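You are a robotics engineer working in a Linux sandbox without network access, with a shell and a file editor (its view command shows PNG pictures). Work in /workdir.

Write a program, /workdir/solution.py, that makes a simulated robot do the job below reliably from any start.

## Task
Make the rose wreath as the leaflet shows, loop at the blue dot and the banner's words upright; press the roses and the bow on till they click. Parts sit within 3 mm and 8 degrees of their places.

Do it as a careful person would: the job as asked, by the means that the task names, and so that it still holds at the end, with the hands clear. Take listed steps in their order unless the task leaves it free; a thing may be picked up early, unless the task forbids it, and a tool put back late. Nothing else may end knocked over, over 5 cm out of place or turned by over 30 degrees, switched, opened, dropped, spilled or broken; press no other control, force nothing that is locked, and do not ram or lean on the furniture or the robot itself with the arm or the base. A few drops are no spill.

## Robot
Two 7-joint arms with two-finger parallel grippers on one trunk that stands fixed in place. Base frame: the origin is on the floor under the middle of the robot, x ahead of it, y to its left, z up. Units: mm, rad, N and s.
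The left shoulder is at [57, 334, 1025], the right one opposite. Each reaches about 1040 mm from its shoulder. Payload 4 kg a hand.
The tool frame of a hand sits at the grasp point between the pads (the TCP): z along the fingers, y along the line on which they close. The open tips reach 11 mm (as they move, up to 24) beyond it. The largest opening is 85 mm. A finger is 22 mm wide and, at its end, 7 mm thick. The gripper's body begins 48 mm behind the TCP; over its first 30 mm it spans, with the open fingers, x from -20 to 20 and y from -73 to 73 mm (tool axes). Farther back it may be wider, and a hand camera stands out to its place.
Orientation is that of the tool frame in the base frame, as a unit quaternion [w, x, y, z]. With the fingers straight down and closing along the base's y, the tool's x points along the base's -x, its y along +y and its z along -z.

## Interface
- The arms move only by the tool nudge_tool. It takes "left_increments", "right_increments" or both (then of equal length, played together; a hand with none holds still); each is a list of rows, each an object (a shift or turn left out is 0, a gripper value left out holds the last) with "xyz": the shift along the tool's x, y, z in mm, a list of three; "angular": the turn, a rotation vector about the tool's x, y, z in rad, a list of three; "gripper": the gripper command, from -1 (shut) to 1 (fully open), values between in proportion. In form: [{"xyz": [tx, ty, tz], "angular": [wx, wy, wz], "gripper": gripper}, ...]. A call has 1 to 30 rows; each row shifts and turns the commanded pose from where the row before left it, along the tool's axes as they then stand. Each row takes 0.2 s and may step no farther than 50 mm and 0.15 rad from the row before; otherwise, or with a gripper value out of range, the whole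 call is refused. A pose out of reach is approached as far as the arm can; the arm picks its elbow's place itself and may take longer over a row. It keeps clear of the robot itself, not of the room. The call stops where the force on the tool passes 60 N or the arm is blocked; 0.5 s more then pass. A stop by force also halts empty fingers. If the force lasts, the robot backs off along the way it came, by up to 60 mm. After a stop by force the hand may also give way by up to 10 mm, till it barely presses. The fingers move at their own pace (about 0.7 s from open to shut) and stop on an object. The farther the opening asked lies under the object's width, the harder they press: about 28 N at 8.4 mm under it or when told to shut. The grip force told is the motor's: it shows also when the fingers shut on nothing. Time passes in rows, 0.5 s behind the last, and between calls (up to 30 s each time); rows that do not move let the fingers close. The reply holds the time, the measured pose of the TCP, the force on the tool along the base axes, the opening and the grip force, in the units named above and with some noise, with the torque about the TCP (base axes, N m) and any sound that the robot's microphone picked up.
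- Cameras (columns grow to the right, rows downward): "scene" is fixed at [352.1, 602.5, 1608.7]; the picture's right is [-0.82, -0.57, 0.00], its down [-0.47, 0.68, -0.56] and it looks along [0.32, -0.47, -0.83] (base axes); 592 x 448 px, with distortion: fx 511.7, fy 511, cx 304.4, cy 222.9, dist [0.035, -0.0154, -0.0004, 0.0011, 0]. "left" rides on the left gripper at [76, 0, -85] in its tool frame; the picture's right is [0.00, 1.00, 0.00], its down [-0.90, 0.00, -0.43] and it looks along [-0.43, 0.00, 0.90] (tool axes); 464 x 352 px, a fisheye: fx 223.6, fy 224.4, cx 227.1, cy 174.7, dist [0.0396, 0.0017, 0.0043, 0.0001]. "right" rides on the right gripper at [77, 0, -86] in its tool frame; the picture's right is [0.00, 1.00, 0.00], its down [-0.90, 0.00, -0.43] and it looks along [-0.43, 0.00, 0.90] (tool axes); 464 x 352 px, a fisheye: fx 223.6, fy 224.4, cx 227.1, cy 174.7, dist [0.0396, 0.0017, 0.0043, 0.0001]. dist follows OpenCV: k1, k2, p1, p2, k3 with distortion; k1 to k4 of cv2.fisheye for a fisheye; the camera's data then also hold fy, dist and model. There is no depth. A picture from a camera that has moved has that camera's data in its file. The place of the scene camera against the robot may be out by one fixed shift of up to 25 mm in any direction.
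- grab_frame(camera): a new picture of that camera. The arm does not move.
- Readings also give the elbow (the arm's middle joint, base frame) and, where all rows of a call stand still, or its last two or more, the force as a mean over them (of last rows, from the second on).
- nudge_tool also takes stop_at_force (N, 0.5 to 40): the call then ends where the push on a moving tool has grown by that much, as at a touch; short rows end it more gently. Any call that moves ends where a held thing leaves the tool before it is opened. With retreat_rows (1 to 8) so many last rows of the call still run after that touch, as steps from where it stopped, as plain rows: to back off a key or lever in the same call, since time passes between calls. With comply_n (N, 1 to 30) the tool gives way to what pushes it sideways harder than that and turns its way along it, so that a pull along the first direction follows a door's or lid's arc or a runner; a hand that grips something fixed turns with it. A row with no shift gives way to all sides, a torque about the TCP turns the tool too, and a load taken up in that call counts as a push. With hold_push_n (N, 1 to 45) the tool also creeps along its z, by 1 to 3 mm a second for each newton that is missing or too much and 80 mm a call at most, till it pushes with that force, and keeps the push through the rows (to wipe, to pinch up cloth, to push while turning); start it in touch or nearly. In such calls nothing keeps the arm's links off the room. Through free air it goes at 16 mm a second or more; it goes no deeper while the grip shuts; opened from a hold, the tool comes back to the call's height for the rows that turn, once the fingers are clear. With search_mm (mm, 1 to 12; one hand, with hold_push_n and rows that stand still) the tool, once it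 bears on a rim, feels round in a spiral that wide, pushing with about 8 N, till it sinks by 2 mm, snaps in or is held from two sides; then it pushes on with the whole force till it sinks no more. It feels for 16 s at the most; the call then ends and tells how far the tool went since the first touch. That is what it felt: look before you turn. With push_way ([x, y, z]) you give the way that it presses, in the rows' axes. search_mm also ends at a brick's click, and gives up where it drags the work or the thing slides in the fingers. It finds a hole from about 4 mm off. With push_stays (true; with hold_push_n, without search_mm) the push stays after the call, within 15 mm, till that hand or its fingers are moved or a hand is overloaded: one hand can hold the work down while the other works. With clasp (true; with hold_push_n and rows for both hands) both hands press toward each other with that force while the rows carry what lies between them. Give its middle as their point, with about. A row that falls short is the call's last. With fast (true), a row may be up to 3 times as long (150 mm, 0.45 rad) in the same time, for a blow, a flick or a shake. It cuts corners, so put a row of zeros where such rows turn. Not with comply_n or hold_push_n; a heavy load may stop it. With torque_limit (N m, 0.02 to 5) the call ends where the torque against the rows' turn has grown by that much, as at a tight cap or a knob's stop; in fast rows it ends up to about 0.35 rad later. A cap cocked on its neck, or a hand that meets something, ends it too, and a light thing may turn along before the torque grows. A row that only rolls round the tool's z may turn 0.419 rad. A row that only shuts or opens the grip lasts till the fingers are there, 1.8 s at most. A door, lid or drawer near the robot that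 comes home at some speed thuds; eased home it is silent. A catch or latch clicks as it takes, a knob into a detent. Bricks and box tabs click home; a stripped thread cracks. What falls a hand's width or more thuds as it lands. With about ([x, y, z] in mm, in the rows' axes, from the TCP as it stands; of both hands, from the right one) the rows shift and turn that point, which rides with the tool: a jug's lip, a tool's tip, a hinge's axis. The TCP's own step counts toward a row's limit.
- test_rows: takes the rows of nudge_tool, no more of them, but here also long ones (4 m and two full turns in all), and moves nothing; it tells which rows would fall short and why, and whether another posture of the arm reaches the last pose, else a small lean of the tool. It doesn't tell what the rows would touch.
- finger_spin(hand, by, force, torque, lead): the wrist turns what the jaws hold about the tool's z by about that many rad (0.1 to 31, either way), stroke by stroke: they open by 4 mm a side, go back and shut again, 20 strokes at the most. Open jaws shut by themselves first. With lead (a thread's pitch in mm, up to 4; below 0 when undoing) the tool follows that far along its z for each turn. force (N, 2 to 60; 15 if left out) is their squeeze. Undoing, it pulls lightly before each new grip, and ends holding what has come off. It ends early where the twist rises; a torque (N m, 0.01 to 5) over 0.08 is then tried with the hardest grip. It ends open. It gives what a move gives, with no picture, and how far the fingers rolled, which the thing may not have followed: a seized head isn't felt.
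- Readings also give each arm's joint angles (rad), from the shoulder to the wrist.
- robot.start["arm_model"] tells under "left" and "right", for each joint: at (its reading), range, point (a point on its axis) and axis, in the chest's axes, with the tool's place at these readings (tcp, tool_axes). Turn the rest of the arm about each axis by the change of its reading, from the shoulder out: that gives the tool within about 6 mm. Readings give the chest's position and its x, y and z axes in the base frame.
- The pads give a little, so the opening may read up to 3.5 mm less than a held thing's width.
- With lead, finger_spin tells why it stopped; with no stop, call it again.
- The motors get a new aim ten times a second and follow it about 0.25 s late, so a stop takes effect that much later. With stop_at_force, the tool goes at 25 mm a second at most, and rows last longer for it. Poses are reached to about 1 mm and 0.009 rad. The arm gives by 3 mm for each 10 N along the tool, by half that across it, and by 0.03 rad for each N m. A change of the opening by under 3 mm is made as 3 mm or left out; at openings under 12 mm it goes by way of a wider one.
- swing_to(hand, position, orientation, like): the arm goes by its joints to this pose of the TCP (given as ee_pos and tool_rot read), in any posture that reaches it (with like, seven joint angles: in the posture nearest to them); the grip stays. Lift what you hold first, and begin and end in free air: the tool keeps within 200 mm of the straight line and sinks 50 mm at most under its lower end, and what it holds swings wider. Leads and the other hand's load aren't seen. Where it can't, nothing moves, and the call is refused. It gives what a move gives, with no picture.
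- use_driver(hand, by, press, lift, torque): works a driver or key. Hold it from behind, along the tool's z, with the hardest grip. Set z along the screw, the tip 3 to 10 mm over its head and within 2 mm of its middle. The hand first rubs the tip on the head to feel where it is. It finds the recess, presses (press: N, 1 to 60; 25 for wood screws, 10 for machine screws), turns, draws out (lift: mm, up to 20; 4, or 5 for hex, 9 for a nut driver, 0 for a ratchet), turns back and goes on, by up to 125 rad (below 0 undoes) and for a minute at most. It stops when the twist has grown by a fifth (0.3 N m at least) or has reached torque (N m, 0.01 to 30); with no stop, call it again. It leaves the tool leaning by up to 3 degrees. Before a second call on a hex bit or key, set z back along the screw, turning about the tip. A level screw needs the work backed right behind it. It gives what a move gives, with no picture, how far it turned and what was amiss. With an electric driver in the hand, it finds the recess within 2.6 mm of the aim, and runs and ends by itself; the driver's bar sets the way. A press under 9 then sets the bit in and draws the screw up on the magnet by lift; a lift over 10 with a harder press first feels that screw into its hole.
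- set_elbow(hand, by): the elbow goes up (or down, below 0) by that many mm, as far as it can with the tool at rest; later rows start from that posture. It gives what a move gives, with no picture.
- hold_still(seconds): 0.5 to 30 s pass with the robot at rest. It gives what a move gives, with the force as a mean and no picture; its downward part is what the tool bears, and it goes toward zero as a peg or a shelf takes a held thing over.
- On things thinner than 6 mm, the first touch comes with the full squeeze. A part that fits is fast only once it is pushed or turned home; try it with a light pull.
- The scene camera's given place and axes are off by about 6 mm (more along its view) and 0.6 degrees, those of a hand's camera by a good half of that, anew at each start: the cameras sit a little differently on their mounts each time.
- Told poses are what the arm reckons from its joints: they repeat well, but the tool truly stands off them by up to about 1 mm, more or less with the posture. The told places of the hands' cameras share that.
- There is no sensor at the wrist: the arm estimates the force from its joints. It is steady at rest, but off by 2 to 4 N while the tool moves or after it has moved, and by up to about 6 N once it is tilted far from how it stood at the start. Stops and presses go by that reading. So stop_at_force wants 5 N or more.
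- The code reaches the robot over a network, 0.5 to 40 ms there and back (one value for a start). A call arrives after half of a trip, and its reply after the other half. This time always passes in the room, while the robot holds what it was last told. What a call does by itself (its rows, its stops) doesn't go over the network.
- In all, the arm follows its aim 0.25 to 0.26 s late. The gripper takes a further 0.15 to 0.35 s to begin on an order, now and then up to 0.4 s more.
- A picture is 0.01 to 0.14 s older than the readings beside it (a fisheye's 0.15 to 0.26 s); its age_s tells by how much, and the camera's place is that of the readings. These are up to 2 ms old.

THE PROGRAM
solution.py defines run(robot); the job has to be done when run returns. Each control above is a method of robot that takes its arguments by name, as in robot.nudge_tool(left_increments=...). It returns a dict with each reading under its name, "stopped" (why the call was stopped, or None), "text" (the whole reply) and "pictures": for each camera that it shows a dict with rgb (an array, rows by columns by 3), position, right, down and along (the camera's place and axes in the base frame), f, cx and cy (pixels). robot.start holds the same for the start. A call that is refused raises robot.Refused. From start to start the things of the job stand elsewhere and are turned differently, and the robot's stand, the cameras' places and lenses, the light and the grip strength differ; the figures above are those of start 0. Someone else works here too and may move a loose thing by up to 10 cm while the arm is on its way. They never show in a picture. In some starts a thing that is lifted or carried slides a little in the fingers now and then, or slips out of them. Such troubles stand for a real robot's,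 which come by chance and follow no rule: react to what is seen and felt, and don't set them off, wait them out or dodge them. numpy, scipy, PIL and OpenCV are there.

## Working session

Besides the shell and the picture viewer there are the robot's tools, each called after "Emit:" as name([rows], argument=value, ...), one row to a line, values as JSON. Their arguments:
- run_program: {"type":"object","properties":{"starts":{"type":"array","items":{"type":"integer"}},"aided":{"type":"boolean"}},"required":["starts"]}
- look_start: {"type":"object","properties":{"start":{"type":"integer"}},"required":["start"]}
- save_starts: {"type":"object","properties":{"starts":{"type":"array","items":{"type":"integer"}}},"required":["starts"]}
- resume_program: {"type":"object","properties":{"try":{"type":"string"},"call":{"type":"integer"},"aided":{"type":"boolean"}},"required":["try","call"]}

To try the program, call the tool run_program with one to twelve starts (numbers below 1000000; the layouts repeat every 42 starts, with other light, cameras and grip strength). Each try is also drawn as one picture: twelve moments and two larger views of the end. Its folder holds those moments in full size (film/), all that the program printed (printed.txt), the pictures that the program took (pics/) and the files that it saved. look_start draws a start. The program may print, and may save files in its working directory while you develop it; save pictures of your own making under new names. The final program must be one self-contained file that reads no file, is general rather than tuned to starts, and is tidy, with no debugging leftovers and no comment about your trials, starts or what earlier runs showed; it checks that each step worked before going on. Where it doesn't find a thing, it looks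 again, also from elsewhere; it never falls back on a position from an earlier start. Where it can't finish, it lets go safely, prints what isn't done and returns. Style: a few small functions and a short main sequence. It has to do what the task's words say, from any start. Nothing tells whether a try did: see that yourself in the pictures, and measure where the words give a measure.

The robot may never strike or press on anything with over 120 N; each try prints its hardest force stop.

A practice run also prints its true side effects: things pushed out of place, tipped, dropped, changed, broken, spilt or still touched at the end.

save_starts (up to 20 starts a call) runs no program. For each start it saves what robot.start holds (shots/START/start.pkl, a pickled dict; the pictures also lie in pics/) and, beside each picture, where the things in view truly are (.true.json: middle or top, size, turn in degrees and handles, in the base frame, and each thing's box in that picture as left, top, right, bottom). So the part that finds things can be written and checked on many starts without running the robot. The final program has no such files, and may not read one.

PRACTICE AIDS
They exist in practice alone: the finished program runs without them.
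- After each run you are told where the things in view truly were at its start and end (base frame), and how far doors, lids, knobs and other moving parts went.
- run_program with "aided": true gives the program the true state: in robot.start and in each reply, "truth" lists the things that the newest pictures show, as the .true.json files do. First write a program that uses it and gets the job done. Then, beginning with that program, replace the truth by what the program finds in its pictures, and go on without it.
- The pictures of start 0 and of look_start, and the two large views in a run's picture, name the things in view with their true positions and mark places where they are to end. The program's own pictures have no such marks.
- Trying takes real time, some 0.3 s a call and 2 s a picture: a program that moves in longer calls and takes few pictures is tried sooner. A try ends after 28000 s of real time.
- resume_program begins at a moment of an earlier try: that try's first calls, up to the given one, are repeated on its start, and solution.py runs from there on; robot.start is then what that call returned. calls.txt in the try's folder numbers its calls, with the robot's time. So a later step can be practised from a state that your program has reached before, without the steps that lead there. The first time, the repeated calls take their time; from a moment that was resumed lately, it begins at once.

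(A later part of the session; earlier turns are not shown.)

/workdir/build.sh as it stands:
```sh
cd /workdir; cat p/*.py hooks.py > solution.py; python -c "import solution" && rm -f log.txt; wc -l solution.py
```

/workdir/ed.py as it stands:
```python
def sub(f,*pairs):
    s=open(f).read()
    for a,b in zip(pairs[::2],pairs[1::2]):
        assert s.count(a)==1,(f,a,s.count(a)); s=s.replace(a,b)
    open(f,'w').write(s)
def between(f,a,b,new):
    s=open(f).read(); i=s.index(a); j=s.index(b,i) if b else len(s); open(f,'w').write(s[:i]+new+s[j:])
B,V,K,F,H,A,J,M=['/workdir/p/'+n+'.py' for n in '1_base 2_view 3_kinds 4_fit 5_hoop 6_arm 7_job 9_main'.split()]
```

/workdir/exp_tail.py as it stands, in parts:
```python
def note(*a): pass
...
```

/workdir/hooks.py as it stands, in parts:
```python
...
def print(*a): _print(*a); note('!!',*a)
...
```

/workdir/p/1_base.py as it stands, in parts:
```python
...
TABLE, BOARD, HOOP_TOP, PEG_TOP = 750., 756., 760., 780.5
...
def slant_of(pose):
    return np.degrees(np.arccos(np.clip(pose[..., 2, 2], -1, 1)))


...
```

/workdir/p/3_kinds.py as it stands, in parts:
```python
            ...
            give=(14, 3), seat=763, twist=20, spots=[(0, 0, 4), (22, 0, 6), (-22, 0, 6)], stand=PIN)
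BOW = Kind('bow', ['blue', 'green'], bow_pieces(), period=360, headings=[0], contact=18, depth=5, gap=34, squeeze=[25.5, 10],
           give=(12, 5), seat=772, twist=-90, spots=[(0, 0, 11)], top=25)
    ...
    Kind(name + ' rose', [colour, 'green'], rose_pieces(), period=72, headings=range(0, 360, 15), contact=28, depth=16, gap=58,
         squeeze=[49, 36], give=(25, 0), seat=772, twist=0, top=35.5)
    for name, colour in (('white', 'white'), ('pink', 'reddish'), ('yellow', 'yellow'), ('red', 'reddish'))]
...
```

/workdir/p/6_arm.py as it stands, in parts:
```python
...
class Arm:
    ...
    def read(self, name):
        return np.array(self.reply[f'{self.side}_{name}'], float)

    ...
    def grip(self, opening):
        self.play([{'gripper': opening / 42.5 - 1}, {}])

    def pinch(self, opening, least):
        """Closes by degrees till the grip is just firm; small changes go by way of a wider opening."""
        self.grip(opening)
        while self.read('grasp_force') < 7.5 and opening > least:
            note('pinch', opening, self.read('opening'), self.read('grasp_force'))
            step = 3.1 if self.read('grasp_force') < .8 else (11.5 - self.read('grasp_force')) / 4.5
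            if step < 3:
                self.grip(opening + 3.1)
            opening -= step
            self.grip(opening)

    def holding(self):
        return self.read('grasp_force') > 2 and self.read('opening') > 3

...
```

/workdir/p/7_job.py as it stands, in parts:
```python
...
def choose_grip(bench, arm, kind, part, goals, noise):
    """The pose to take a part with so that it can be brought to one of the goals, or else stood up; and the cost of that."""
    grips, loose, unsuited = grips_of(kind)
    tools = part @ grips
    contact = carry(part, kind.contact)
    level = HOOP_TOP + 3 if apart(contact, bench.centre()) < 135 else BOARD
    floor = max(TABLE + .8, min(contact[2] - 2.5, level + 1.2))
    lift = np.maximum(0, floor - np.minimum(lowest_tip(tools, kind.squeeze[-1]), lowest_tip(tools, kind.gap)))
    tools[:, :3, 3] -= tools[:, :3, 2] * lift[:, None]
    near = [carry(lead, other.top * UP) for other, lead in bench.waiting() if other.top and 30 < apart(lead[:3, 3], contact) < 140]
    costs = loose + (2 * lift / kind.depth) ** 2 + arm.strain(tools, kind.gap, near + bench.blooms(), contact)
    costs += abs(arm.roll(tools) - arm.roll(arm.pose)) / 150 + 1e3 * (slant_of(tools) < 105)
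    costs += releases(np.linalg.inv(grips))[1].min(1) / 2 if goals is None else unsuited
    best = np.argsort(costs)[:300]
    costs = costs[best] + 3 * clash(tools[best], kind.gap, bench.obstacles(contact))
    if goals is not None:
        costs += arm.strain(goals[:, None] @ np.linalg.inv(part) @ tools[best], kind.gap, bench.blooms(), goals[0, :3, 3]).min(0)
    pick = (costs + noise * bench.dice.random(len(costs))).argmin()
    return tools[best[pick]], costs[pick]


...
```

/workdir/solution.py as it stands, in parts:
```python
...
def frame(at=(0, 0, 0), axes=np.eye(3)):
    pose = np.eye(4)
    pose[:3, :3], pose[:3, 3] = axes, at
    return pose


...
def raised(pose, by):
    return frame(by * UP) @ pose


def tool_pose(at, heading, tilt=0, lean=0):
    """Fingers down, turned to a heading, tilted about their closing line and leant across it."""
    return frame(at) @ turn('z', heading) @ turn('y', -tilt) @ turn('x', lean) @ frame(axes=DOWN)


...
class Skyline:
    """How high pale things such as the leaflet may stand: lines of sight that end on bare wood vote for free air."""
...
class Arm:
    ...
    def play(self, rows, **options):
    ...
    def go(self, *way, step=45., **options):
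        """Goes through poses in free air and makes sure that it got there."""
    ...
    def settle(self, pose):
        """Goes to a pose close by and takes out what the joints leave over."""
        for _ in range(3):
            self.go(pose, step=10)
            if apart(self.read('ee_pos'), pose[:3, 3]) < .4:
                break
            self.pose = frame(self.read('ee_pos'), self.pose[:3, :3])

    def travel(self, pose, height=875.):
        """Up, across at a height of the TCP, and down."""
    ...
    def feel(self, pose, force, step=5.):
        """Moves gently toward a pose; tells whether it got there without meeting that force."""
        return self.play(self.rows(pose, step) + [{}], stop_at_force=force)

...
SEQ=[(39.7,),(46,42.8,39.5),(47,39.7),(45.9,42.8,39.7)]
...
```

```bash
cd /workdir; python - <<'E'
from ed import *
between(A,'    def pinch(self, opening, least):','    def holding(self):','''    def pinch(self, opening, least):
        """Closes in one stroke, then from wider again and a little farther each time, till the grip is just firm."""
        self.grip(opening)
        while self.read('grasp_force') < 6.5 and opening > least:
            note('pinch', opening, self.read('opening'), self.read('grasp_force'))
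            step = min(2.8, (9.5 - self.read('grasp_force')) / 3.3)
            self.grip(opening + 9)
            opening -= step
            self.grip(opening)

''')
sub(K,'squeeze=[49, 36]','squeeze=[40, 35]')
sub(K,'squeeze=[25.5, 10]','squeeze=[20, 10]')
sub(J,'''    floor = max(TABLE + .8, min(contact[2] - 2.5, level + 1.2))
''','''    floor = max(TABLE + .8, min(contact[2] - 2.5, level + 1.2))
    if kind is BOW and slant_of(part) < 35:
        floor = contact[2] - kind.depth - .3  # over its tails
''')
E
sed -n '/def pinch/,/def holding/p' p/6_arm.py; sh build.sh; cat st.py; cat lg.sh
```

```text
    def pinch(self, opening, least):
        """Closes in one stroke, then from wider again and a little farther each time, till the grip is just firm."""
        self.grip(opening)
        while self.read('grasp_force') < 6.5 and opening > least:
            note('pinch', opening, self.read('opening'), self.read('grasp_force'))
            step = min(2.8, (9.5 - self.read('grasp_force')) / 3.3)
            self.grip(opening + 9)
            opening -= step
            self.grip(opening)

    def holding(self):
1370 solution.py
import re,glob,sys
for f in sorted(glob.glob(f'/workdir/runs/{sys.argv[1]}*/log.txt'),key=lambda f:(f[14:17],int(re.search(r'start(\d+)',f)[1]))):
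    o=[]; t=open(f).read()
    for blk in t.split('===== ')[1:]:
        p=re.findall(r'probe (\d+) \[(.*?)\]',blk); s=re.findall(r'seated (\S+)',blk); n=blk.count('gripped')
        o.append(blk[0]+(p[-1][0] if p else '-')+('(%s)'%s[-1] if s and abs(float(s[-1]))>1.5 else '')+'*'*(n-1)+'!'*blk.count('!!'))
    print(f[14:-8],*o,re.findall(r'end t (\d+)',t))
# lg.sh run 'step pattern' [nlines] : log of one step
grep -v " view \|hoop \[" /workdir/runs/$1/log.txt | sed -n "/===== $2/,\$p" | awk 'NR>1 && /=====/{exit} {print}' | cut -c1-${4:-150} | head -${3:-30}
```

Emit:
run_program(starts=[57,111,1,6,7,8])

```text
start 57: the program ran to its end; ended at 921 s after 664 calls; force stops 0; side effects: wreath rose broken; wreath rose broken; wreath rose broken; picture: runs/035_start57/film.png
truly, at the start (base frame, mm): wreath hoop middle [732.0, -32.0, 765.0], turned -89.0 degrees; greeting banner middle [785.0, 255.0, 769.0], turned -90.0 degrees; hanging loop middle [691.0, 166.0, 769.0], turned 180.0 degrees; leaf pair middle [575.0, 347.0, 768.0], turned -90.0 degrees; leaf pair middle [575.0, 255.0, 768.0], turned -90.0 degrees; leaf pair middle [575.0, 163.0, 768.0], turned -90.0 degrees; leaf pair middle [633.0, 347.0, 768.0], turned -90.0 degrees; leaf pair middle [633.0, 255.0, 768.0], turned -90.0 degrees; leaf pair middle [633.0, 163.0, 768.0], turned -90.0 degrees; leaf pair middle [691.0, 347.0, 768.0], turned -90.0 degrees; leaf pair middle [691.0, 255.0, 768.0], turned -90.0 degrees; wreath rose middle [751.0, -353.0, 774.0], turned 178.0 degrees; wreath rose middle [559.0, -283.0, 774.0], turned 129.0 degrees; wreath rose middle [850.0, -372.0, 774.0], turned -123.0 degrees; wreath rose middle [589.0, -483.0, 768.0], turned -114.0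 degrees; wreath rose middle [698.0, -430.0, 774.0], turned -94.0 degrees
truly, at the end (base frame, mm): wreath hoop middle [620.0, -33.0, 765.0], turned -89.0 degrees; greeting banner middle [636.0, -32.0, 761.0], turned -89.0 degrees; hanging loop middle [731.0, -30.0, 765.0], turned -88.0 degrees; leaf pair middle [531.0, -3.0, 767.0], turned -178.0 degrees; leaf pair middle [638.0, -124.0, 767.0], turned -58.0 degrees; leaf pair middle [692.0, -91.0, 767.0], turned -18.0 degrees; leaf pair middle [571.0, 47.0, 767.0], turned -38.0 degrees; leaf pair middle [634.0, 59.0, 767.0], turned -78.0 degrees; leaf pair middle [690.0, 29.0, 767.0], turned -119.0 degrees; leaf pair middle [533.0, -67.0, 767.0], turned -138.0 degrees; leaf pair middle [575.0, -114.0, 767.0], turned -98.0 degrees; wreath rose middle [689.0, 28.0, 789.0], turned -154.0 degrees; wreath rose middle [533.0, -67.0, 789.0], turned 156.0 degrees; wreath rose middle [692.0, -91.0, 789.0], turned -101.0 degrees; wreath rose middle [638.0, -124.0, 789.0], turned -64.0 degrees; wreath rose middle [633.0, 59.0, 789.0], turned -57.0 degrees

start 111: the program ran to its end; ended at 965 s after 678 calls; force stops 0; side effects: wreath rose broken; picture: runs/035_start111/film.png
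truly, at the start (base frame, mm): wreath hoop middle [693.0, -92.0, 765.0], turned -90.0 degrees; greeting banner middle [723.0, 196.0, 769.0], turned -91.0 degrees; hanging loop middle [627.0, 110.0, 769.0], turned 179.0 degrees; leaf pair middle [515.0, 293.0, 768.0], turned -91.0 degrees; leaf pair middle [513.0, 201.0, 768.0], turned -91.0 degrees; leaf pair middle [511.0, 109.0, 768.0], turned -91.0 degrees; leaf pair middle [573.0, 292.0, 768.0], turned -91.0 degrees; leaf pair middle [571.0, 200.0, 768.0], turned -91.0 degrees; leaf pair middle [569.0, 108.0, 768.0], turned -91.0 degrees; leaf pair middle [631.0, 291.0, 768.0], turned -91.0 degrees; leaf pair middle [629.0, 199.0, 768.0], turned -91.0 degrees; wreath rose middle [642.0, -415.0, 774.0], turned 22.0 degrees; wreath rose middle [510.0, -278.0, 774.0], turned 118.0 degrees; wreath rose middle [705.0, -343.0, 774.0], turned -92.0 degrees; wreath rose middle [468.0, -502.0, 765.0], turned 153.0 degrees; wreath rose middle [665.0, -489.0, 774.0], turned 165.0 degrees
truly, at the end (base frame, mm): wreath hoop middle [597.0, -92.0, 765.0], turned -90.0 degrees; greeting banner middle [614.0, -92.0, 761.0], turned -90.0 degrees; hanging loop middle [708.0, -92.0, 765.0], turned -90.0 degrees; leaf pair middle [551.0, -173.0, 767.0], turned -100.0 degrees; leaf pair middle [668.0, -152.0, 767.0], turned -20.0 degrees; leaf pair middle [613.0, -184.0, 767.0], turned -60.0 degrees; leaf pair middle [510.0, -124.0, 767.0], turned -140.0 degrees; leaf pair middle [614.0, -1.0, 767.0], turned -79.0 degrees; leaf pair middle [669.0, -33.0, 767.0], turned -120.0 degrees; leaf pair middle [551.0, -11.0, 767.0], turned -39.0 degrees; leaf pair middle [509.0, -60.0, 767.0], turned -180.0 degrees; wreath rose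 middle [668.0, -33.0, 789.0], turned 48.0 degrees; wreath rose middle [509.0, -124.0, 789.0], turned 142.0 degrees; wreath rose middle [551.0, -11.0, 789.0], turned -61.0 degrees; wreath rose middle [613.0, -184.0, 789.0], turned -89.0 degrees; wreath rose middle [613.0, -1.0, 789.0], turned -160.0 degrees

start 1: the program ran to its end; ended at 885 s after 626 calls; force stops 0; side effects: none; picture: runs/035_start1/film.png
truly, at the start (base frame, mm): wreath hoop middle [534.0, -44.0, 765.0], turned -81.0 degrees; greeting banner middle [635.0, 255.0, 769.0], turned -90.0 degrees; hanging loop middle [541.0, 166.0, 769.0], turned 180.0 degrees; leaf pair middle [425.0, 347.0, 768.0], turned -90.0 degrees; leaf pair middle [425.0, 255.0, 768.0], turned -90.0 degrees; leaf pair middle [425.0, 163.0, 768.0], turned -90.0 degrees; leaf pair middle [483.0, 347.0, 768.0], turned -90.0 degrees; leaf pair middle [483.0, 255.0, 768.0], turned -90.0 degrees; leaf pair middle [483.0, 163.0, 768.0], turned -90.0 degrees; leaf pair middle [541.0, 347.0, 768.0], turned -90.0 degrees; leaf pair middle [541.0, 255.0, 768.0], turned -90.0 degrees; wreath rose middle [541.0, -321.0, 774.0], turned 150.0 degrees; wreath rose middle [377.0, -233.0, 765.0], turned -80.0 degrees; wreath rose middle [640.0, -372.0, 774.0], turned 114.0 degrees; wreath rose middle [391.0, -501.0, 765.0], turned 138.0 degrees; wreath rose middle [533.0, -412.0, 774.0], turned 114.0 degrees
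truly, at the end (base frame, mm): wreath hoop middle [534.0, -47.0, 765.0], turned -81.0 degrees; greeting banner middle [549.0, -44.0, 761.0], turned -81.0 degrees; hanging loop middle [644.0, -30.0, 765.0], turned -81.0 degrees; leaf pair middle [475.0, 24.0, 767.0], turned -31.0 degrees; leaf pair middle [594.0, 23.0, 767.0], turned -111.0 degrees; leaf pair middle [442.0, -30.0, 767.0], turned -171.0 degrees; leaf pair middle [613.0, -95.0, 767.0], turned -8.0 degrees; leaf pair middle [500.0, -135.0, 767.0], turned -90.0 degrees; leaf pair middle [535.0, 45.0, 767.0], turned -69.0 degrees; leaf pair middle [452.0, -93.0, 767.0], turned -131.0 degrees; leaf pair middle [564.0, -136.0, 767.0], turned -50.0 degrees; wreath rose middle [594.0, 23.0, 789.0], turned -176.0 degrees; wreath rose middle [452.0, -93.0, 789.0], turned -111.0 degrees; wreath rose middle [475.0, 25.0, 789.0], turned 161.0 degrees; wreath rose middle [564.0, -135.0, 789.0], turned -162.0 degrees; wreath rose middle [535.0, 46.0, 789.0], turned 165.0 degrees

start 6: the program ran to its end; ended at 1252 s after 815 calls; force stops 0; side effects: none; picture: runs/035_start6/film.png
truly, at the start (base frame, mm): wreath hoop middle [696.0, 66.0, 765.0], turned -88.0 degrees; greeting banner middle [790.0, 350.0, 769.0], turned -93.0 degrees; hanging loop middle [692.0, 266.0, 769.0], turned 177.0 degrees; leaf pair middle [585.0, 452.0, 768.0], turned -93.0 degrees; leaf pair middle [580.0, 360.0, 768.0], turned -93.0 degrees; leaf pair middle [576.0, 268.0, 768.0], turned -93.0 degrees; leaf pair middle [643.0, 449.0, 768.0], turned -93.0 degrees; leaf pair middle [638.0, 357.0, 768.0], turned -93.0 degrees; leaf pair middle [634.0, 265.0, 768.0], turned -93.0 degrees; leaf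 pair middle [701.0, 446.0, 768.0], turned -93.0 degrees; leaf pair middle [696.0, 355.0, 768.0], turned -93.0 degrees; wreath rose middle [730.0, -236.0, 774.0], turned -94.0 degrees; wreath rose middle [553.0, -158.0, 774.0], turned -7.0 degrees; wreath rose middle [829.0, -256.0, 774.0], turned 110.0 degrees; wreath rose middle [604.0, -380.0, 774.0], turned -13.0 degrees; wreath rose middle [696.0, -402.0, 765.0], turned -124.0 degrees
truly, at the end (base frame, mm): wreath hoop middle [621.0, 30.0, 765.0], turned -89.0 degrees; greeting banner middle [637.0, 31.0, 761.0], turned -89.0 degrees; hanging loop middle [732.0, 32.0, 765.0], turned -89.0 degrees; leaf pair middle [532.0, 61.0, 767.0], turned -179.0 degrees; leaf pair middle [576.0, -51.0, 767.0], turned -99.0 degrees; leaf pair middle [573.0, 110.0, 767.0], turned -39.0 degrees; leaf pair middle [638.0, -62.0, 767.0], turned -59.0 degrees; leaf pair middle [635.0, 121.0, 767.0], turned 101.0 degrees; leaf pair middle [534.0, -3.0, 767.0], turned -139.0 degrees; leaf pair middle [692.0, 91.0, 767.0], turned -120.0 degrees; leaf pair middle [693.0, -29.0, 767.0], turned -18.0 degrees; wreath rose middle [691.0, 91.0, 789.0], turned -69.0 degrees; wreath rose middle [636.0, 122.0, 789.0], turned 13.0 degrees; wreath rose middle [693.0, -29.0, 789.0], turned 127.0 degrees; wreath rose middle [533.0, 61.0, 789.0], turned -38.0 degrees; wreath rose middle [534.0, -3.0, 789.0], turned -48.0 degrees

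start 7: the program ran to its end; ended at 828 s after 594 calls; force stops 0; side effects: none; picture: runs/035_start7/film.png
truly, at the start (base frame, mm): wreath hoop middle [638.0, 62.0, 765.0], turned -98.0 degrees; greeting banner middle [740.0, 361.0, 769.0], turned -88.0 degrees; hanging loop middle [649.0, 269.0, 769.0], turned -178.0 degrees; leaf pair middle [527.0, 445.0, 768.0], turned -88.0 degrees; leaf pair middle [530.0, 354.0, 768.0], turned -88.0 degrees; leaf pair middle [534.0, 262.0, 768.0], turned -88.0 degrees; leaf pair middle [585.0, 448.0, 768.0], turned -88.0 degrees; leaf pair middle [588.0, 356.0, 768.0], turned -88.0 degrees; leaf pair middle [592.0, 264.0, 768.0], turned -88.0 degrees; leaf pair middle [643.0, 450.0, 768.0], turned -88.0 degrees; leaf pair middle [646.0, 358.0, 768.0], turned -88.0 degrees; wreath rose middle [619.0, -269.0, 774.0], turned -133.0 degrees; wreath rose middle [565.0, -131.0, 774.0], turned 108.0 degrees; wreath rose middle [690.0, -232.0, 774.0], turned 168.0 degrees; wreath rose middle [494.0, -323.0, 774.0], turned 151.0 degrees; wreath rose middle [628.0, -357.0, 774.0], turned 92.0 degrees
truly, at the end (base frame, mm): wreath hoop middle [617.0, 62.0, 765.0], turned -98.0 degrees; greeting banner middle [633.0, 60.0, 761.0], turned -98.0 degrees; hanging loop middle [728.0, 48.0, 765.0], turned -97.0 degrees; leaf pair middle [582.0, 149.0, 767.0], turned -47.0 degrees; leaf pair middle [679.0, -6.0, 767.0], turned -28.0 degrees; leaf pair middle [526.0, 43.0, 767.0], turned -148.0 degrees; leaf pair middle [621.0, -31.0, 767.0], turned -67.0 degrees; leaf pair middle [560.0, -11.0, 767.0], turned -107.0 degrees; leaf pair middle [535.0, 106.0, 767.0], turned -8.0 degrees; leaf pair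 middle [695.0, 112.0, 767.0], turned -127.0 degrees; wreath rose middle [696.0, 112.0, 789.0], turned 118.0 degrees; wreath rose middle [645.0, 151.0, 789.0], turned -34.0 degrees; wreath rose middle [582.0, 148.0, 789.0], turned -158.0 degrees; wreath rose middle [620.0, -31.0, 789.0], turned -164.0 degrees; wreath rose middle [526.0, 42.0, 789.0], turned 132.0 degrees; wreath rose middle [560.0, -11.0, 789.0], turned -144.0 degrees

start 8: the program ran to its end; ended at 1028 s after 737 calls; force stops 0; side effects: none; picture: runs/035_start8/film.png
truly, at the start (base frame, mm): wreath hoop middle [681.0, -56.0, 765.0], turned -89.0 degrees; greeting banner middle [724.0, 241.0, 769.0], turned -94.0 degrees; hanging loop middle [623.0, 160.0, 769.0], turned 176.0 degrees; leaf pair middle [521.0, 349.0, 768.0], turned -94.0 degrees; leaf pair middle [514.0, 258.0, 768.0], turned -94.0 degrees; leaf pair middle [507.0, 166.0, 768.0], turned -94.0 degrees; leaf pair middle [579.0, 345.0, 768.0], turned -94.0 degrees; leaf pair middle [572.0, 253.0, 768.0], turned -94.0 degrees; leaf pair middle [565.0, 162.0, 768.0], turned -94.0 degrees; leaf pair middle [637.0, 340.0, 768.0], turned -94.0 degrees; leaf pair middle [630.0, 249.0, 768.0], turned -94.0 degrees; wreath rose middle [645.0, -334.0, 774.0], turned -135.0 degrees; wreath rose middle [555.0, -291.0, 774.0], turned 25.0 degrees; wreath rose middle [775.0, -328.0, 774.0], turned 102.0 degrees; wreath rose middle [560.0, -465.0, 774.0], turned -119.0 degrees; wreath rose middle [666.0, -421.0, 774.0], turned 14.0 degrees
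truly, at the end (base frame, mm): wreath hoop middle [617.0, -59.0, 765.0], turned -91.0 degrees; greeting banner middle [633.0, -59.0, 761.0], turned -91.0 degrees; hanging loop middle [728.0, -62.0, 765.0], turned -91.0 degrees; leaf pair middle [635.0, 32.0, 767.0], turned 97.0 degrees; leaf pair middle [687.0, -121.0, 767.0], turned -19.0 degrees; leaf pair middle [530.0, -25.0, 767.0], turned 179.0 degrees; leaf pair middle [631.0, -151.0, 767.0], turned -60.0 degrees; leaf pair middle [573.0, 23.0, 767.0], turned -41.0 degrees; leaf pair middle [529.0, -89.0, 767.0], turned -141.0 degrees; leaf pair middle [690.0, -1.0, 767.0], turned -121.0 degrees; leaf pair middle [568.0, -139.0, 767.0], turned -101.0 degrees; wreath rose middle [689.0, -1.0, 789.0], turned 141.0 degrees; wreath rose middle [529.0, -89.0, 789.0], turned 38.0 degrees; wreath rose middle [572.0, 22.0, 789.0], turned 135.0 degrees; wreath rose middle [530.0, -25.0, 789.0], turned -142.0 degrees; wreath rose middle [635.0, 32.0, 789.0], turned 58.0 degrees
Peg 7: the leaf pair does not go onto its peg.
```

```bash
cd /workdir; python st.py 035; for r in 57 111; do echo == $r; sed -n '/===== white/,$p' runs/035_start$r/log.txt | grep -E '=====|pinch|gripped|crack|plan|event|drift' | cut -c1-150; done; grep -i 'grip\|strength' runs/035_start57/calls.txt | head -3; ls runs/035_start57
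```

```text
035_start1 b0 l0 l0 l0 l0 l0 l0 l0 l1 l2 w0 w0 p0 p0* y0 y0 r3 r0* b0 ['885']
035_start6 b0 l0 l0 l0 l0 l0 l0 l0 l0 l0 w0 w0* p0 p2* y0 y0 r0 r0 b4* ['1252']
035_start7 b0 l0 l0 l0 l0 l0 l0 l0 l3 l0 w0 w0 p0 p0 y0 y0 r0 r0 b4 ['827']
035_start8 b0 l0 l0 l2 l0 l0 l0 l0 l4*! l0 w0 w0 p0 p0 y0 y0 r0 r0 b5* ['1027']
035_start57 b0 l0 l0 l0 l0 l0 l4 l0 l0 l0 w2 w0 p0 p0 y0 y0 r0 r0 b13* ['921']
035_start111 b0 l0 l0 l0 l3 l0 l0 l0 l0 l0 w0 w0 p0 p0 y2 y0 r2 r0** b4* ['965']
== 57
c301 ===== white rose 1 t 416.00
c314 plan white rose <750.6 -353.2 754.8|0.5 0.7 0.5> 0.03 True 0.57 [-44.5 -7.0 -7.1]
c316 plan white rose <751.1 -352.8 756.0|0.8 0.0 0.0> 0.03 True 0.56 [-44.2 -7.0 -7.2]
c321    event stopped in row 2 (right hand): the held thing left the tool; the commanded pose is now the measured one crack 
c321 pinch 40 43.70 0.00
c323 pinch 37.20 38.40 2.30
c326 gripped 38.00 12.20
c329 drift 0.00 0.62
c343 drift 0.00 0.57
c351    event None snap 
c352 ===== white rose 6 t 484.80
c355 plan white rose <782.5 -259.1 755.8|45.6 0.3 -0.0> 0.03 True 0.61 [-29.4 -4.9 -8.7]
c357 plan white rose <782.6 -259.2 756.0|46.4 -0.0 -0.0> 0.03 True 0.57 [-28.6 -4.8 -8.8]
c360    event stopped in row 2 (right hand): the held thing left the tool; the commanded pose is now the measured one crack 
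c360 pinch 40 47.10 1.70
c362 pinch 37.64 38.00 1.30
c365 gripped 37.50 8.40
c368 drift 0.00 0.72
c375 drift 0.00 0.70
c382    event None snap 
c383 ===== pink rose 2 t 526.40
c386 plan pink rose <697.6 -429.6 758.8|15.6 -0.9 -0.1> 0.02 True 0.14 [-44.4 -3.5 -3.6]
c388 plan pink rose <698.3 -430.6 756.0|15.8 -0.0 -0.0> 0.03 True 0.14 [-44.2 -3.5 -3.6]
c391 pinch 40 42.10 5.50
c394 gripped 41.60 12.10
c397 drift 0.00 0.53
c404 drift 1.00 0.52
c412    event None snap 
c413 ===== pink rose 5 t 566.80
c416 plan pink rose <559.9 -284.4 754.3|22.7 0.4 0.2> 0.02 True 0.07 [-37.3 0.0 0.0]
c418 plan pink rose <559.4 -283.4 756.0|23.0 0.0 0.0> 0.03 True 0.00 [-37.0 0.0 0.0]
c423 pinch 40 41.60 5.20
c426 gripped 41.20 10.40
c429 drift 0.00 0.59
c436 drift 0.00 0.53
c443    event None snap 
c444 ===== yellow rose 3 t 606.90
c447 plan yellow rose <594.3 -390.4 755.3|28.6 -0.3 0.1> 0.02 True 0.04 [-46.4 0.0 0.0]
c449 plan yellow rose <594.3 -390.6 756.0|29.2 0.0 0.0> 0.03 True 0.00 [-45.8 0.0 0.0]
c452    event stopped in row 2 (right hand): the held thing left the tool; the commanded pose is now the measured one crack 
c452 pinch 40 48.10 2.10
c454 pinch 37.76 38.00 0.20
c457 gripped 37.50 6.70
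c460 drift 0.00 0.61
c467 drift 0.00 0.65
c474    event None snap 
c475 ===== yellow rose 8 t 649.20
c478 plan yellow rose <851.0 -371.9 753.2|59.9 -1.3 0.5> 0.04 True 2.42 [-30.1 -10.0 -17.3]
c480 plan yellow rose <849.7 -372.1 756.0|59.0 -0.0 0.0> 0.07 True 2.35 [-31.0 -10.3 -17.1]
c486 gripped 42.80 9.50
c489 drift 0.00 0.72
c494 drift 0.00 0.73
c501    event None snap 
c502 ===== red rose 4 t 686.00
c505 plan red rose <693.7 -279.5 759.8|-3.7 -0.9 -0.9> 0.02 True 0.02 [-33.7 0.0 0.0]
c507 plan red rose <693.7 -279.6 756.0|-3.7 -0.0 -0.0> 0.04 True 0.00 [-33.7 0.0 0.0]
c511 gripped 42.80 7.50
c514 drift 0.00 0.47
c519 drift 0.00 0.45
c526    event None snap 
c527 ===== red rose 7 t 718.50
c530 plan red rose <588.9 -481.2 752.8|66.0 -0.5 0.6> 0.02 True 0.04 [-69.0 0.0 0.0]
c532 plan red rose <589.0 -482.2 750.0|66.6 0.0 0.0> 0.03 True 0.01 [-68.4 0.0 0.0]
c535 pinch 40 41.60 5.40
c538 gripped 41.20 10.70
c541 drift 0.00 0.52
c546 drift 0.00 0.55
c553    event None snap 
c554 ===== bow 0 t 755.60
c557 plan bow <762.0 -455.6 758.0|-0.3 -0.4 0.4> 0.04 False 10.94 [-181.6 -10.2 -14.8]
c559 plan bow <762.2 -456.7 756.0|-1.0 0.0 -0.0> 0.06 False 10.06 [-182.4 -10.4 -14.7]
c564 pinch 20 20.00 0.10
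c566 pinch 17.20 17.20 0.30
c568 pinch 14.41 16.10 6.00
c570 gripped 16.10 12.90
c584 plan bow <634.2 -287.7 757.6|-76.3 0.3 0.4> 0.05 True 1.51 [-76.3 1.2 -4.9]
c586 plan bow <634.1 -288.1 756.1|-76.3 -0.0 -0.0> 0.06 True 1.21 [-76.3 1.2 -4.9]
c589 pinch 20 20.00 0.00
c591 pinch 17.20 17.90 1.90
c593 gripped 17.70 11.50
c661    event None snap 
== 111
c297 ===== white rose 1 t 409.40
c310 plan white rose <641.8 -415.4 757.1|60.2 -0.1 -0.7> 0.02 True 0.01 [-44.8 0.0 0.0]
c312 plan white rose <641.9 -415.2 756.0|60.4 0.0 -0.0> 0.03 True 0.00 [-44.6 0.0 0.0]
c315 pinch 40 42.80 6.20
c318 gripped 42.50 10.40
c321 drift 0.00 0.69
c326 drift 0.00 0.65
c334    event None snap 
c335 ===== white rose 6 t 459.40
c344 plan white rose <792.3 -260.3 758.8|-62.8 6.4 7.3> 0.11 True 0.71 [-32.8 -5.4 -8.4]
c346 plan white rose <791.6 -265.7 756.0|-66.3 0.1 0.1> 0.12 True 0.61 [-36.3 -5.9 -8.1]
c352 gripped 42.50 6.60
c355 drift 0.00 0.69
c362 drift 0.00 0.56
c369    event None snap 
c370 ===== pink rose 2 t 504.30
c373 plan pink rose <663.7 -488.7 758.0|59.0 0.7 -0.4> 0.02 True 0.03 [-46.0 0.0 0.0]
c375 plan pink rose <664.2 -488.7 756.0|59.0 0.0 -0.0> 0.02 True 0.04 [-46.0 0.0 0.0]
c379 gripped 42.80 8.00
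c382 drift 0.00 0.58
c389 drift 0.00 0.63
c397    event None snap 
c398 ===== pink rose 5 t 541.00
c401 plan pink rose <510.5 -278.5 755.3|11.5 -0.4 -0.4> 0.02 True 0.05 [-33.5 0.0 0.0]
c403 plan pink rose <509.9 -278.1 756.0|11.9 -0.0 -0.0> 0.02 True 0.00 [-33.1 0.0 0.0]
c409 gripped 42.80 7.10
c412 drift 0.00 0.61
c417 drift 0.00 0.51
c424    event None snap 
c425 ===== yellow rose 3 t 575.30
c428 plan yellow rose <704.4 -343.1 755.3|16.6 0.0 0.5> 0.02 True 0.01 [-43.4 0.0 0.0]
c430 plan yellow rose <704.4 -342.9 756.0|16.5 0.0 0.0> 0.03 True 0.00 [-43.5 0.0 0.0]
c433 pinch 40 42.50 4.60
c436 gripped 41.90 9.70
c439 drift 0.00 0.65
c454 drift 0.00 0.51
c461    event None snap 
c462 ===== yellow rose 8 t 623.30
c465 plan yellow rose <522.7 -380.4 754.5|29.5 0.5 0.1> 0.02 True 0.03 [-45.5 0.0 0.0]
c467 plan yellow rose <522.8 -380.0 756.0|30.7 0.0 0.0> 0.02 True 0.01 [-44.3 0.0 0.0]
c470 pinch 40 42.50 4.40
c473 gripped 41.50 9.40
c476 drift 0.00 0.70
c482 drift 0.00 0.54
c489    event None snap 
c490 ===== red rose 4 t 659.80
c493 plan red rose <584.9 -296.9 759.7|34.4 -0.3 -0.7> 0.02 True 0.03 [-40.6 0.0 0.0]
c495 plan red rose <585.9 -296.9 756.0|34.9 -0.0 -0.0> 0.04 True 0.00 [-40.1 0.0 0.0]
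c499 gripped 42.80 7.00
c502 drift 0.00 0.58
c517 drift 0.00 0.55
c524    event None snap 
c525 ===== red rose 7 t 703.80
c534 plan red rose <483.0 -502.1 755.5|110.9 31.3 -54.7> 0.07 False 5.81 [-184.1 6.5 -10.6]
c536 plan red rose <483.1 -502.1 755.6|112.0 32.7 -54.1> 0.06 False 5.56 [-183.1 5.2 -10.5]
c540 gripped 42.80 8.80
c555 plan red rose <561.9 -438.3 761.3|111.8 -25.7 -52.2> 0.07 False 3.09 [-140.6 17.7 -19.7]
c557 plan red rose <562.1 -438.3 761.7|111.2 -27.0 -52.3> 0.08 False 2.38 [-141.5 18.7 -19.6]
c560    event stopped in row 2 (right hand): the held thing left the tool; the commanded pose is now the measured one crack 
c560 pinch 40 46.80 2.10
c562    event stopped in row 2 (right hand): the held thing left the tool; the commanded pose is now the measured one None 
c562 pinch 37.76 37.50 0.00
c565 gripped 37.20 7.30
c580 plan red rose <557.8 -439.5 755.0|-81.2 1.5 -1.2> 0.08 True 0.04 [-201.2 0.0 0.0]
c582 plan red rose <558.5 -440.2 756.0|-81.0 -0.0 0.0> 0.08 True 0.00 [-201.0 0.0 0.0]
c585 pinch 40 42.50 5.30
c588 gripped 42.50 10.30
c591 drift 0.00 0.67
c596 drift 0.00 0.69
c603    event None snap 
c604 ===== bow 0 t 848.20
c607 plan bow <747.0 -523.8 758.6|-165.5 0.2 0.4> 0.04 False 25.30 [-165.5 -19.4 -5.0]
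c609 plan bow <746.3 -524.0 756.0|-165.3 -0.0 -0.0> 0.05 False 25.24 [-165.3 -19.3 -5.1]
c614 pinch 20 20.10 0.00
c616 pinch 17.20 17.10 1.00
c618 gripped 17.10 10.10
c633 plan bow <566.1 -439.0 756.6|-90.5 0.3 -0.1> 0.05 True 0.60 [-90.5 0.0 0.0]
c635 plan bow <566.1 -439.1 756.1|-90.4 -0.0 -0.0> 0.06 True 0.00 [-90.4 0.0 0.0]
c640 pinch 20 20.50 0.10
c642 pinch 17.20 17.70 0.20
c644 pinch 14.40 16.40 5.50
c646 gripped 17.10 13.90
c675    event None snap 
calls.txt
film
film.png
log.txt
pics
printed.txt
rec.pkl
solution.py
```

```bash
cd /workdir; cat > exp_tail.py <<'E'

def note(*a): pass
def run(robot):
    arm=Arm(robot,'right',Skyline()); log=open('log.txt','w'); rng=np.random.default_rng()
    arm.grip(58); arm.travel(tool_pose([600,-350,900],-45))
    roses=[(559.4,-283.4,756,23),(594.3,-390.6,756,29.2),(693.7,-279.6,756,-3.7),(589,-482.2,750,66.6-72),(698.3,-430.6,756,15.8),(751.1,-352.8,756,.8),(782.6,-259.2,756,46.4)]
    for i,(x,y,z,h) in enumerate(roses):
        t0=8 if x>740 else 0
        tool=tool_pose([x,y,z+12+22.7],-40,t0)
        arm.grip(58)
        arm.travel(raised(tool,40),850); arm.settle(raised(tool,25)); arm.feel(tool,8)
        for k in range(N):
            seq,dz=SEQ[rng.integers(len(SEQ))]
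            hd=-40+rng.uniform(-36,36); dy=rng.uniform(-1,1); tl=t0+rng.uniform(0,4)
            arm.go(tool_pose([x,y,z+12+22.7+dz],hd,tl)@frame([0,dy,0]))
            heard=''; s=''
            for o in seq:
                arm.grip(o); heard+=str(arm.reply.get('heard'))
                s+=' %.1f/%.1f'%(arm.read('opening'),arm.read('grasp_force'))
            arm.play([{}]); heard+=str(arm.reply.get('heard'))
            log.write('%d %d %s|%s h%.0f y%.1f t%.1f %s > %.1f/%.1f fz%.1f %s\n'%(i,k,','.join(map(str,seq)),dz,(hd-h)%72,dy,tl,s,arm.read('opening'),arm.read('grasp_force'),arm.read('force')[2],'CRACK'*('crack' in heard))); log.flush()
            arm.grip(58)
            if 'crack' in heard: break
E
cat > mkexp.sh <<'E'
cat p/*.py exp_tail.py > solution.py; echo "$1" >> solution.py
E
cat > ex.py <<'E'
import sys,glob,collections,numpy as np
d=collections.defaultdict(list)
for r in sys.argv[1:]:
  for f in glob.glob(f'runs/{r}*/log.txt'):
    for l in open(f):
        w=l.split(); d[w[2]].append(('CRACK' in l,float(l.split('> ')[1].split()[0].split('/')[1])))
        if 'CRACK' in l: print(l,end='')
for k,v in d.items():
    v=np.array(v); print(k,len(v),'cracks',int(v[:,0].sum()),'force',np.percentile(v[v[:,0]==0,1],[0,10,50,90,100]).round(1) if (v[:,0]==0).any() else '')
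E
sh mkexp.sh "N=30; SEQ=[((40,),0),((46,42.8,39.5),0),((41.5,),0),((47,40),0),((44.5,41.3),0),((40,),6)]"
```

```text
(no output)
```

Emit:
resume_program(try="035_start57", call=312)

```text
start 57: the program ran to its end; ended at 628 s after 142 calls; force stops 0; side effects: wreath rose broken; wreath rose broken; wreath rose broken; wreath rose broken; wreath rose broken; wreath rose broken; picture: runs/036_start57/film.png
truly, at the start (base frame, mm): wreath hoop middle [732.0, -32.0, 765.0], turned -89.0 degrees; greeting banner middle [785.0, 255.0, 769.0], turned -90.0 degrees; hanging loop middle [691.0, 166.0, 769.0], turned 180.0 degrees; leaf pair middle [575.0, 347.0, 768.0], turned -90.0 degrees; leaf pair middle [575.0, 255.0, 768.0], turned -90.0 degrees; leaf pair middle [575.0, 163.0, 768.0], turned -90.0 degrees; leaf pair middle [633.0, 347.0, 768.0], turned -90.0 degrees; leaf pair middle [633.0, 255.0, 768.0], turned -90.0 degrees; leaf pair middle [633.0, 163.0, 768.0], turned -90.0 degrees; leaf pair middle [691.0, 347.0, 768.0], turned -90.0 degrees; leaf pair middle [691.0, 255.0, 768.0], turned -90.0 degrees; wreath rose middle [751.0, -353.0, 774.0], turned 178.0 degrees; wreath rose middle [559.0, -283.0, 774.0], turned 129.0 degrees; wreath rose middle [850.0, -372.0, 774.0], turned -123.0 degrees; wreath rose middle [589.0, -483.0, 768.0], turned -114.0 degrees; wreath rose middle [698.0, -430.0, 774.0], turned -94.0 degrees
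truly, at the end (base frame, mm): wreath hoop middle [619.0, -29.0, 765.0], turned -89.0 degrees; greeting banner middle [636.0, -29.0, 761.0], turned -89.0 degrees; hanging loop middle [731.0, -28.0, 765.0], turned -89.0 degrees; leaf pair middle [531.0, 2.0, 767.0], turned -179.0 degrees; leaf pair middle [636.0, -121.0, 767.0], turned -59.0 degrees; leaf pair middle [692.0, -88.0, 767.0], turned -19.0 degrees; leaf pair middle [572.0, 51.0, 767.0], turned -39.0 degrees; leaf pair middle [635.0, 62.0, 767.0], turned -79.0 degrees; leaf pair middle [690.0, 31.0, 767.0], turned -120.0 degrees; leaf pair middle [532.0, -62.0, 767.0], turned -139.0 degrees; leaf pair middle [574.0, -111.0, 767.0], turned -99.0 degrees; wreath rose middle [751.0, -353.0, 774.0], turned 175.0 degrees; wreath rose middle [560.0, -284.0, 774.0], turned 126.0 degrees; wreath rose middle [850.0, -372.0, 774.0], turned -123.0 degrees; wreath rose middle [589.0, -483.0, 768.0], turned -115.0 degrees; wreath rose middle [699.0, -430.0, 774.0], turned -93.0 degrees
```

```bash
cd /workdir; python ex.py 036; cat runs/036*/log.txt
```

```text
0 0 40|6 h51 y-0.4 t3.9  37.5/24.7 > 41.6/1.3 fz-1.3 CRACK
1 5 40|6 h28 y-0.9 t3.6  37.5/0.1 > 40.5/0.3 fz-1.7 CRACK
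2 5 44.5,41.3|0 h36 y-0.7 t1.8  44.9/0.1 39.1/27.0 > 44.9/0.0 fz0.7 CRACK
3 1 47,40|0 h6 y0.3 t1.7  47.6/0.0 45.5/1.8 > 40.0/0.0 fz-2.5 CRACK
4 2 44.5,41.3|0 h49 y0.5 t1.3  44.9/0.1 38.9/24.1 > 43.2/0.1 fz-1.3 CRACK
5 2 40|6 h53 y-0.4 t11.4  40.0/0.1 > 40.0/0.0 fz-2.1 CRACK
6 2 40|6 h42 y0.9 t11.8  40.0/0.1 > 40.0/0.1 fz-1.6 CRACK
40|6 6 cracks 4 force [ 7.9  8.1  9.1 10.1 10.3]
40|0 4 cracks 0 force [4.8 5.  6.2 7.8 8. ]
46,42.8,39.5|0 1 cracks 0 force [10.4 10.4 10.4 10.4 10.4]
44.5,41.3|0 6 cracks 2 force [1.6 1.9 2.8 3.9 4.2]
47,40|0 4 cracks 1 force [ 8.   8.2  8.8 10.5 10.9]
41.5|0 3 cracks 0 force [1.1 1.6 3.5 4.5 4.7]
0 0 40|6 h51 y-0.4 t3.9  37.5/24.7 > 41.6/1.3 fz-1.3 CRACK
1 0 40|0 h18 y0.5 t2.0  42.8/8.1 > 42.8/8.0 fz0.4 
1 1 46,42.8,39.5|0 h64 y0.6 t3.0  45.5/0.0 43.2/1.3 42.3/10.3 > 42.3/10.4 fz1.4 
1 2 44.5,41.3|0 h8 y-0.0 t0.7  44.4/0.2 42.8/2.8 > 42.8/3.1 fz-1.0 
1 3 44.5,41.3|0 h3 y-0.4 t0.4  45.3/0.0 42.1/2.4 > 42.1/2.6 fz-1.0 
1 4 47,40|0 h30 y0.7 t0.4  47.6/0.0 41.6/8.0 > 41.6/8.0 fz-0.6 
1 5 40|6 h28 y-0.9 t3.6  37.5/0.1 > 40.5/0.3 fz-1.7 CRACK
2 0 47,40|0 h47 y-1.0 t2.3  47.1/0.1 42.3/9.6 > 42.3/8.8 fz-0.7 
2 1 41.5|0 h7 y0.0 t1.3  43.2/4.7 > 43.2/4.7 fz0.1 
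2 2 40|6 h11 y-1.0 t0.3  42.8/10.5 > 42.8/10.3 fz-1.6 
2 3 44.5,41.3|0 h72 y0.4 t1.8  44.4/0.1 42.3/1.5 > 42.3/1.6 fz-1.5 
2 4 40|6 h38 y-0.2 t3.1  42.8/7.8 > 42.8/7.9 fz-0.1 
2 5 44.5,41.3|0 h36 y-0.7 t1.8  44.9/0.1 39.1/27.0 > 44.9/0.0 fz0.7 CRACK
3 0 47,40|0 h22 y0.1 t1.1  47.6/0.1 42.8/10.5 > 42.8/10.9 fz-1.2 
3 1 47,40|0 h6 y0.3 t1.7  47.6/0.0 45.5/1.8 > 40.0/0.0 fz-2.5 CRACK
4 0 41.5|0 h53 y0.9 t2.5  42.3/1.4 > 42.3/1.1 fz-1.4 
4 1 40|0 h51 y-0.0 t1.7  42.8/7.6 > 42.8/7.2 fz-0.3 
4 2 44.5,41.3|0 h49 y0.5 t1.3  44.9/0.1 38.9/24.1 > 43.2/0.1 fz-1.3 CRACK
5 0 41.5|0 h15 y0.4 t8.8  43.2/4.2 > 43.2/3.5 fz-1.3 
5 1 44.5,41.3|0 h41 y1.0 t9.3  45.3/0.1 43.2/4.7 > 43.2/4.2 fz-1.8 
5 2 40|6 h53 y-0.4 t11.4  40.0/0.1 > 40.0/0.0 fz-2.1 CRACK
6 0 40|0 h46 y-0.2 t10.4  42.1/5.2 > 42.1/5.3 fz-1.6 
6 1 40|0 h5 y-0.2 t9.0  42.1/5.2 > 42.1/4.8 fz-1.6 
6 2 40|6 h42 y0.9 t11.8  40.0/0.1 > 40.0/0.1 fz-1.6 CRACK
```

```bash
cd /workdir; cat > exp2.py <<'E'

def note(*a): pass
def run(robot):
    import time
    arm=Arm(robot,'right',Skyline()); log=open('log.txt','w'); rng=np.random.default_rng()
    def trace(a,b,n=14):
        arm.grip(a); t0=arm.reply['time']
        r=robot.nudge_tool(right_increments=[{'xyz':[.02,0,0],'gripper':b/42.5-1}])
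        out=['%.2f:%.1f/%.1f'%(r['time']-t0,r['right_opening'],r['right_grasp_force'])+str(r.get('heard') or '')]
        for i in range(n):
            r=robot.grab_frame(camera='right')
            out.append('%.2f:%.1f/%.1f'%(r['time']-t0,r['right_opening'],r['right_grasp_force'])+str(r.get('heard') or ''))
        log.write('%s>%s '%(a,b)+' '.join(out)+'\n'); log.flush()
    arm.grip(58); arm.travel(tool_pose([600,-350,900],-45))
    log.write(str(robot.test_rows(right_increments=[{'xyz':[1,0,0]}]))[:600]+'\n')
    for a,b in ((85,40),(85,40),(58,40),(44.5,41.3),(44.5,41.3)): trace(a,b)
    x,y,z,h=(559.4,-283.4,756,23)
    tool=tool_pose([x,y,z+12+22.7],-40,0)
    arm.grip(58)
    arm.travel(raised(tool,40),850); arm.settle(raised(tool,25)); arm.feel(tool,8)
    for a,b in ((85,40),(85,40),(85,40),(58,40)): trace(a,b)
E
cat p/*.py exp2.py > solution.py
```

```text
(no output)
```

Emit:
resume_program(try="035_start57", call=312)

```text
start 57: the program crashed; ended at 439 s after 6 calls; force stops 0; side effects: none; picture: runs/037_start57/film.png
truly, at the start (base frame, mm): wreath hoop middle [732.0, -32.0, 765.0], turned -89.0 degrees; greeting banner middle [785.0, 255.0, 769.0], turned -90.0 degrees; hanging loop middle [691.0, 166.0, 769.0], turned 180.0 degrees; leaf pair middle [575.0, 347.0, 768.0], turned -90.0 degrees; leaf pair middle [575.0, 255.0, 768.0], turned -90.0 degrees; leaf pair middle [575.0, 163.0, 768.0], turned -90.0 degrees; leaf pair middle [633.0, 347.0, 768.0], turned -90.0 degrees; leaf pair middle [633.0, 255.0, 768.0], turned -90.0 degrees; leaf pair middle [633.0, 163.0, 768.0], turned -90.0 degrees; leaf pair middle [691.0, 347.0, 768.0], turned -90.0 degrees; leaf pair middle [691.0, 255.0, 768.0], turned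 -90.0 degrees; wreath rose middle [751.0, -353.0, 774.0], turned 178.0 degrees; wreath rose middle [559.0, -283.0, 774.0], turned 129.0 degrees; wreath rose middle [850.0, -372.0, 774.0], turned -123.0 degrees; wreath rose middle [589.0, -483.0, 768.0], turned -114.0 degrees; wreath rose middle [698.0, -430.0, 774.0], turned -94.0 degrees
truly, at the end (base frame, mm): wreath hoop middle [619.0, -29.0, 765.0], turned -89.0 degrees; greeting banner middle [636.0, -29.0, 761.0], turned -89.0 degrees; hanging loop middle [731.0, -28.0, 765.0], turned -89.0 degrees; leaf pair middle [531.0, 2.0, 767.0], turned -179.0 degrees; leaf pair middle [636.0, -121.0, 767.0], turned -59.0 degrees; leaf pair middle [692.0, -88.0, 767.0], turned -19.0 degrees; leaf pair middle [572.0, 51.0, 767.0], turned -39.0 degrees; leaf pair middle [635.0, 62.0, 767.0], turned -79.0 degrees; leaf pair middle [690.0, 31.0, 767.0], turned -120.0 degrees; leaf pair middle [532.0, -62.0, 767.0], turned -139.0 degrees; leaf pair middle [574.0, -111.0, 767.0], turned -99.0 degrees; wreath rose middle [751.0, -353.0, 774.0], turned 178.0 degrees; wreath rose middle [559.0, -283.0, 774.0], turned 129.0 degrees; wreath rose middle [850.0, -372.0, 774.0], turned -123.0 degrees; wreath rose middle [589.0, -483.0, 768.0], turned -114.0 degrees; wreath rose middle [698.0, -430.0, 774.0], turned -94.0 degrees
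Traceback (most recent call last):
  File "solution.py", line 1330, in run
    for a,b in ((85,40),(85,40),(58,40),(44.5,41.3),(44.5,41.3)): trace(a,b)
                                                                  ~~~~~^^^^^
  File "solution.py", line 1326, in trace
    out.append('%.2f:%.1f/%.1f'%(r['time']-t0,r['right_opening'],r['right_grasp_force'])+str(r.get('heard') or ''))
                                 ~^^^^^^^^
KeyError: 'time'
```

```bash
cd /workdir; cat runs/037*/log.txt
```

```text
{'stopped': None, 'text': 'every row is in reach', 'every row is in reach': '', 'pictures': {}}
```

```bash
cd /workdir; cat > exp2.py <<'E'

def note(*a): pass
def run(robot):
    import time
    arm=Arm(robot,'right',Skyline()); log=open('log.txt','w'); rng=np.random.default_rng()
    def trace(a,b,n=6):
        out=[]
        for i in range(n):
            arm.grip(a); t0=arm.reply['time']
            r=robot.nudge_tool(right_increments=[{'xyz':[.3*(-1)**i,0,0],'gripper':b/42.5-1}])
            out.append('%.2f:%.1f/%.1f'%(r['time']-t0,r['right_opening'],r['right_grasp_force'])+str(r.get('heard') or ''))
            arm.play([{}])
        log.write('%s>%s '%(a,b)+' '.join(out)+' end %.1f/%.1f\n'%(arm.read('opening'),arm.read('grasp_force'))); log.flush()
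        return r
    arm.grip(58); arm.travel(tool_pose([600,-350,900],-45))
    for a,b in ((85,40),(70,40),(58,40),(48,40),(44.5,41.3)): r=trace(a,b)
    log.write(r['text']+'\n')
    for a,b in ((58,40),(44.5,41.3)):
      for i in range(4):
        arm.grip(a); t0=arm.reply['time']; arm.grip(b); log.write('%.2f %.1f; '%(arm.reply['time']-t0,arm.read('opening')))
E
cat p/*.py exp2.py > solution.py
```

```text
(no output)
```

Emit:
resume_program(try="035_start57", call=312)

```text
start 57: the program ran to its end; ended at 559 s after 108 calls; force stops 0; side effects: none; picture: runs/038_start57/film.png
truly, at the start (base frame, mm): wreath hoop middle [732.0, -32.0, 765.0], turned -89.0 degrees; greeting banner middle [785.0, 255.0, 769.0], turned -90.0 degrees; hanging loop middle [691.0, 166.0, 769.0], turned 180.0 degrees; leaf pair middle [575.0, 347.0, 768.0], turned -90.0 degrees; leaf pair middle [575.0, 255.0, 768.0], turned -90.0 degrees; leaf pair middle [575.0, 163.0, 768.0], turned -90.0 degrees; leaf pair middle [633.0, 347.0, 768.0], turned -90.0 degrees; leaf pair middle [633.0, 255.0, 768.0], turned -90.0 degrees; leaf pair middle [633.0, 163.0, 768.0], turned -90.0 degrees; leaf pair middle [691.0, 347.0, 768.0], turned -90.0 degrees; leaf pair middle [691.0, 255.0, 768.0], turned -90.0 degrees; wreath rose middle [751.0, -353.0, 774.0], turned 178.0 degrees; wreath rose middle [559.0, -283.0, 774.0], turned 129.0 degrees; wreath rose middle [850.0, -372.0, 774.0], turned -123.0 degrees; wreath rose middle [589.0, -483.0, 768.0], turned -114.0 degrees; wreath rose middle [698.0, -430.0, 774.0], turned -94.0 degrees
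truly, at the end (base frame, mm): wreath hoop middle [619.0, -29.0, 765.0], turned -89.0 degrees; greeting banner middle [636.0, -29.0, 761.0], turned -89.0 degrees; hanging loop middle [731.0, -28.0, 765.0], turned -89.0 degrees; leaf pair middle [531.0, 2.0, 767.0], turned -179.0 degrees; leaf pair middle [636.0, -121.0, 767.0], turned -59.0 degrees; leaf pair middle [692.0, -88.0, 767.0], turned -19.0 degrees; leaf pair middle [572.0, 51.0, 767.0], turned -39.0 degrees; leaf pair middle [635.0, 62.0, 767.0], turned -79.0 degrees; leaf pair middle [690.0, 31.0, 767.0], turned -120.0 degrees; leaf pair middle [532.0, -62.0, 767.0], turned -139.0 degrees; leaf pair middle [574.0, -111.0, 767.0], turned -99.0 degrees; wreath rose middle [751.0, -353.0, 774.0], turned 178.0 degrees; wreath rose middle [559.0, -283.0, 774.0], turned 129.0 degrees; wreath rose middle [850.0, -372.0, 774.0], turned -123.0 degrees; wreath rose middle [589.0, -483.0, 768.0], turned -114.0 degrees; wreath rose middle [698.0, -430.0, 774.0], turned -94.0 degrees
```

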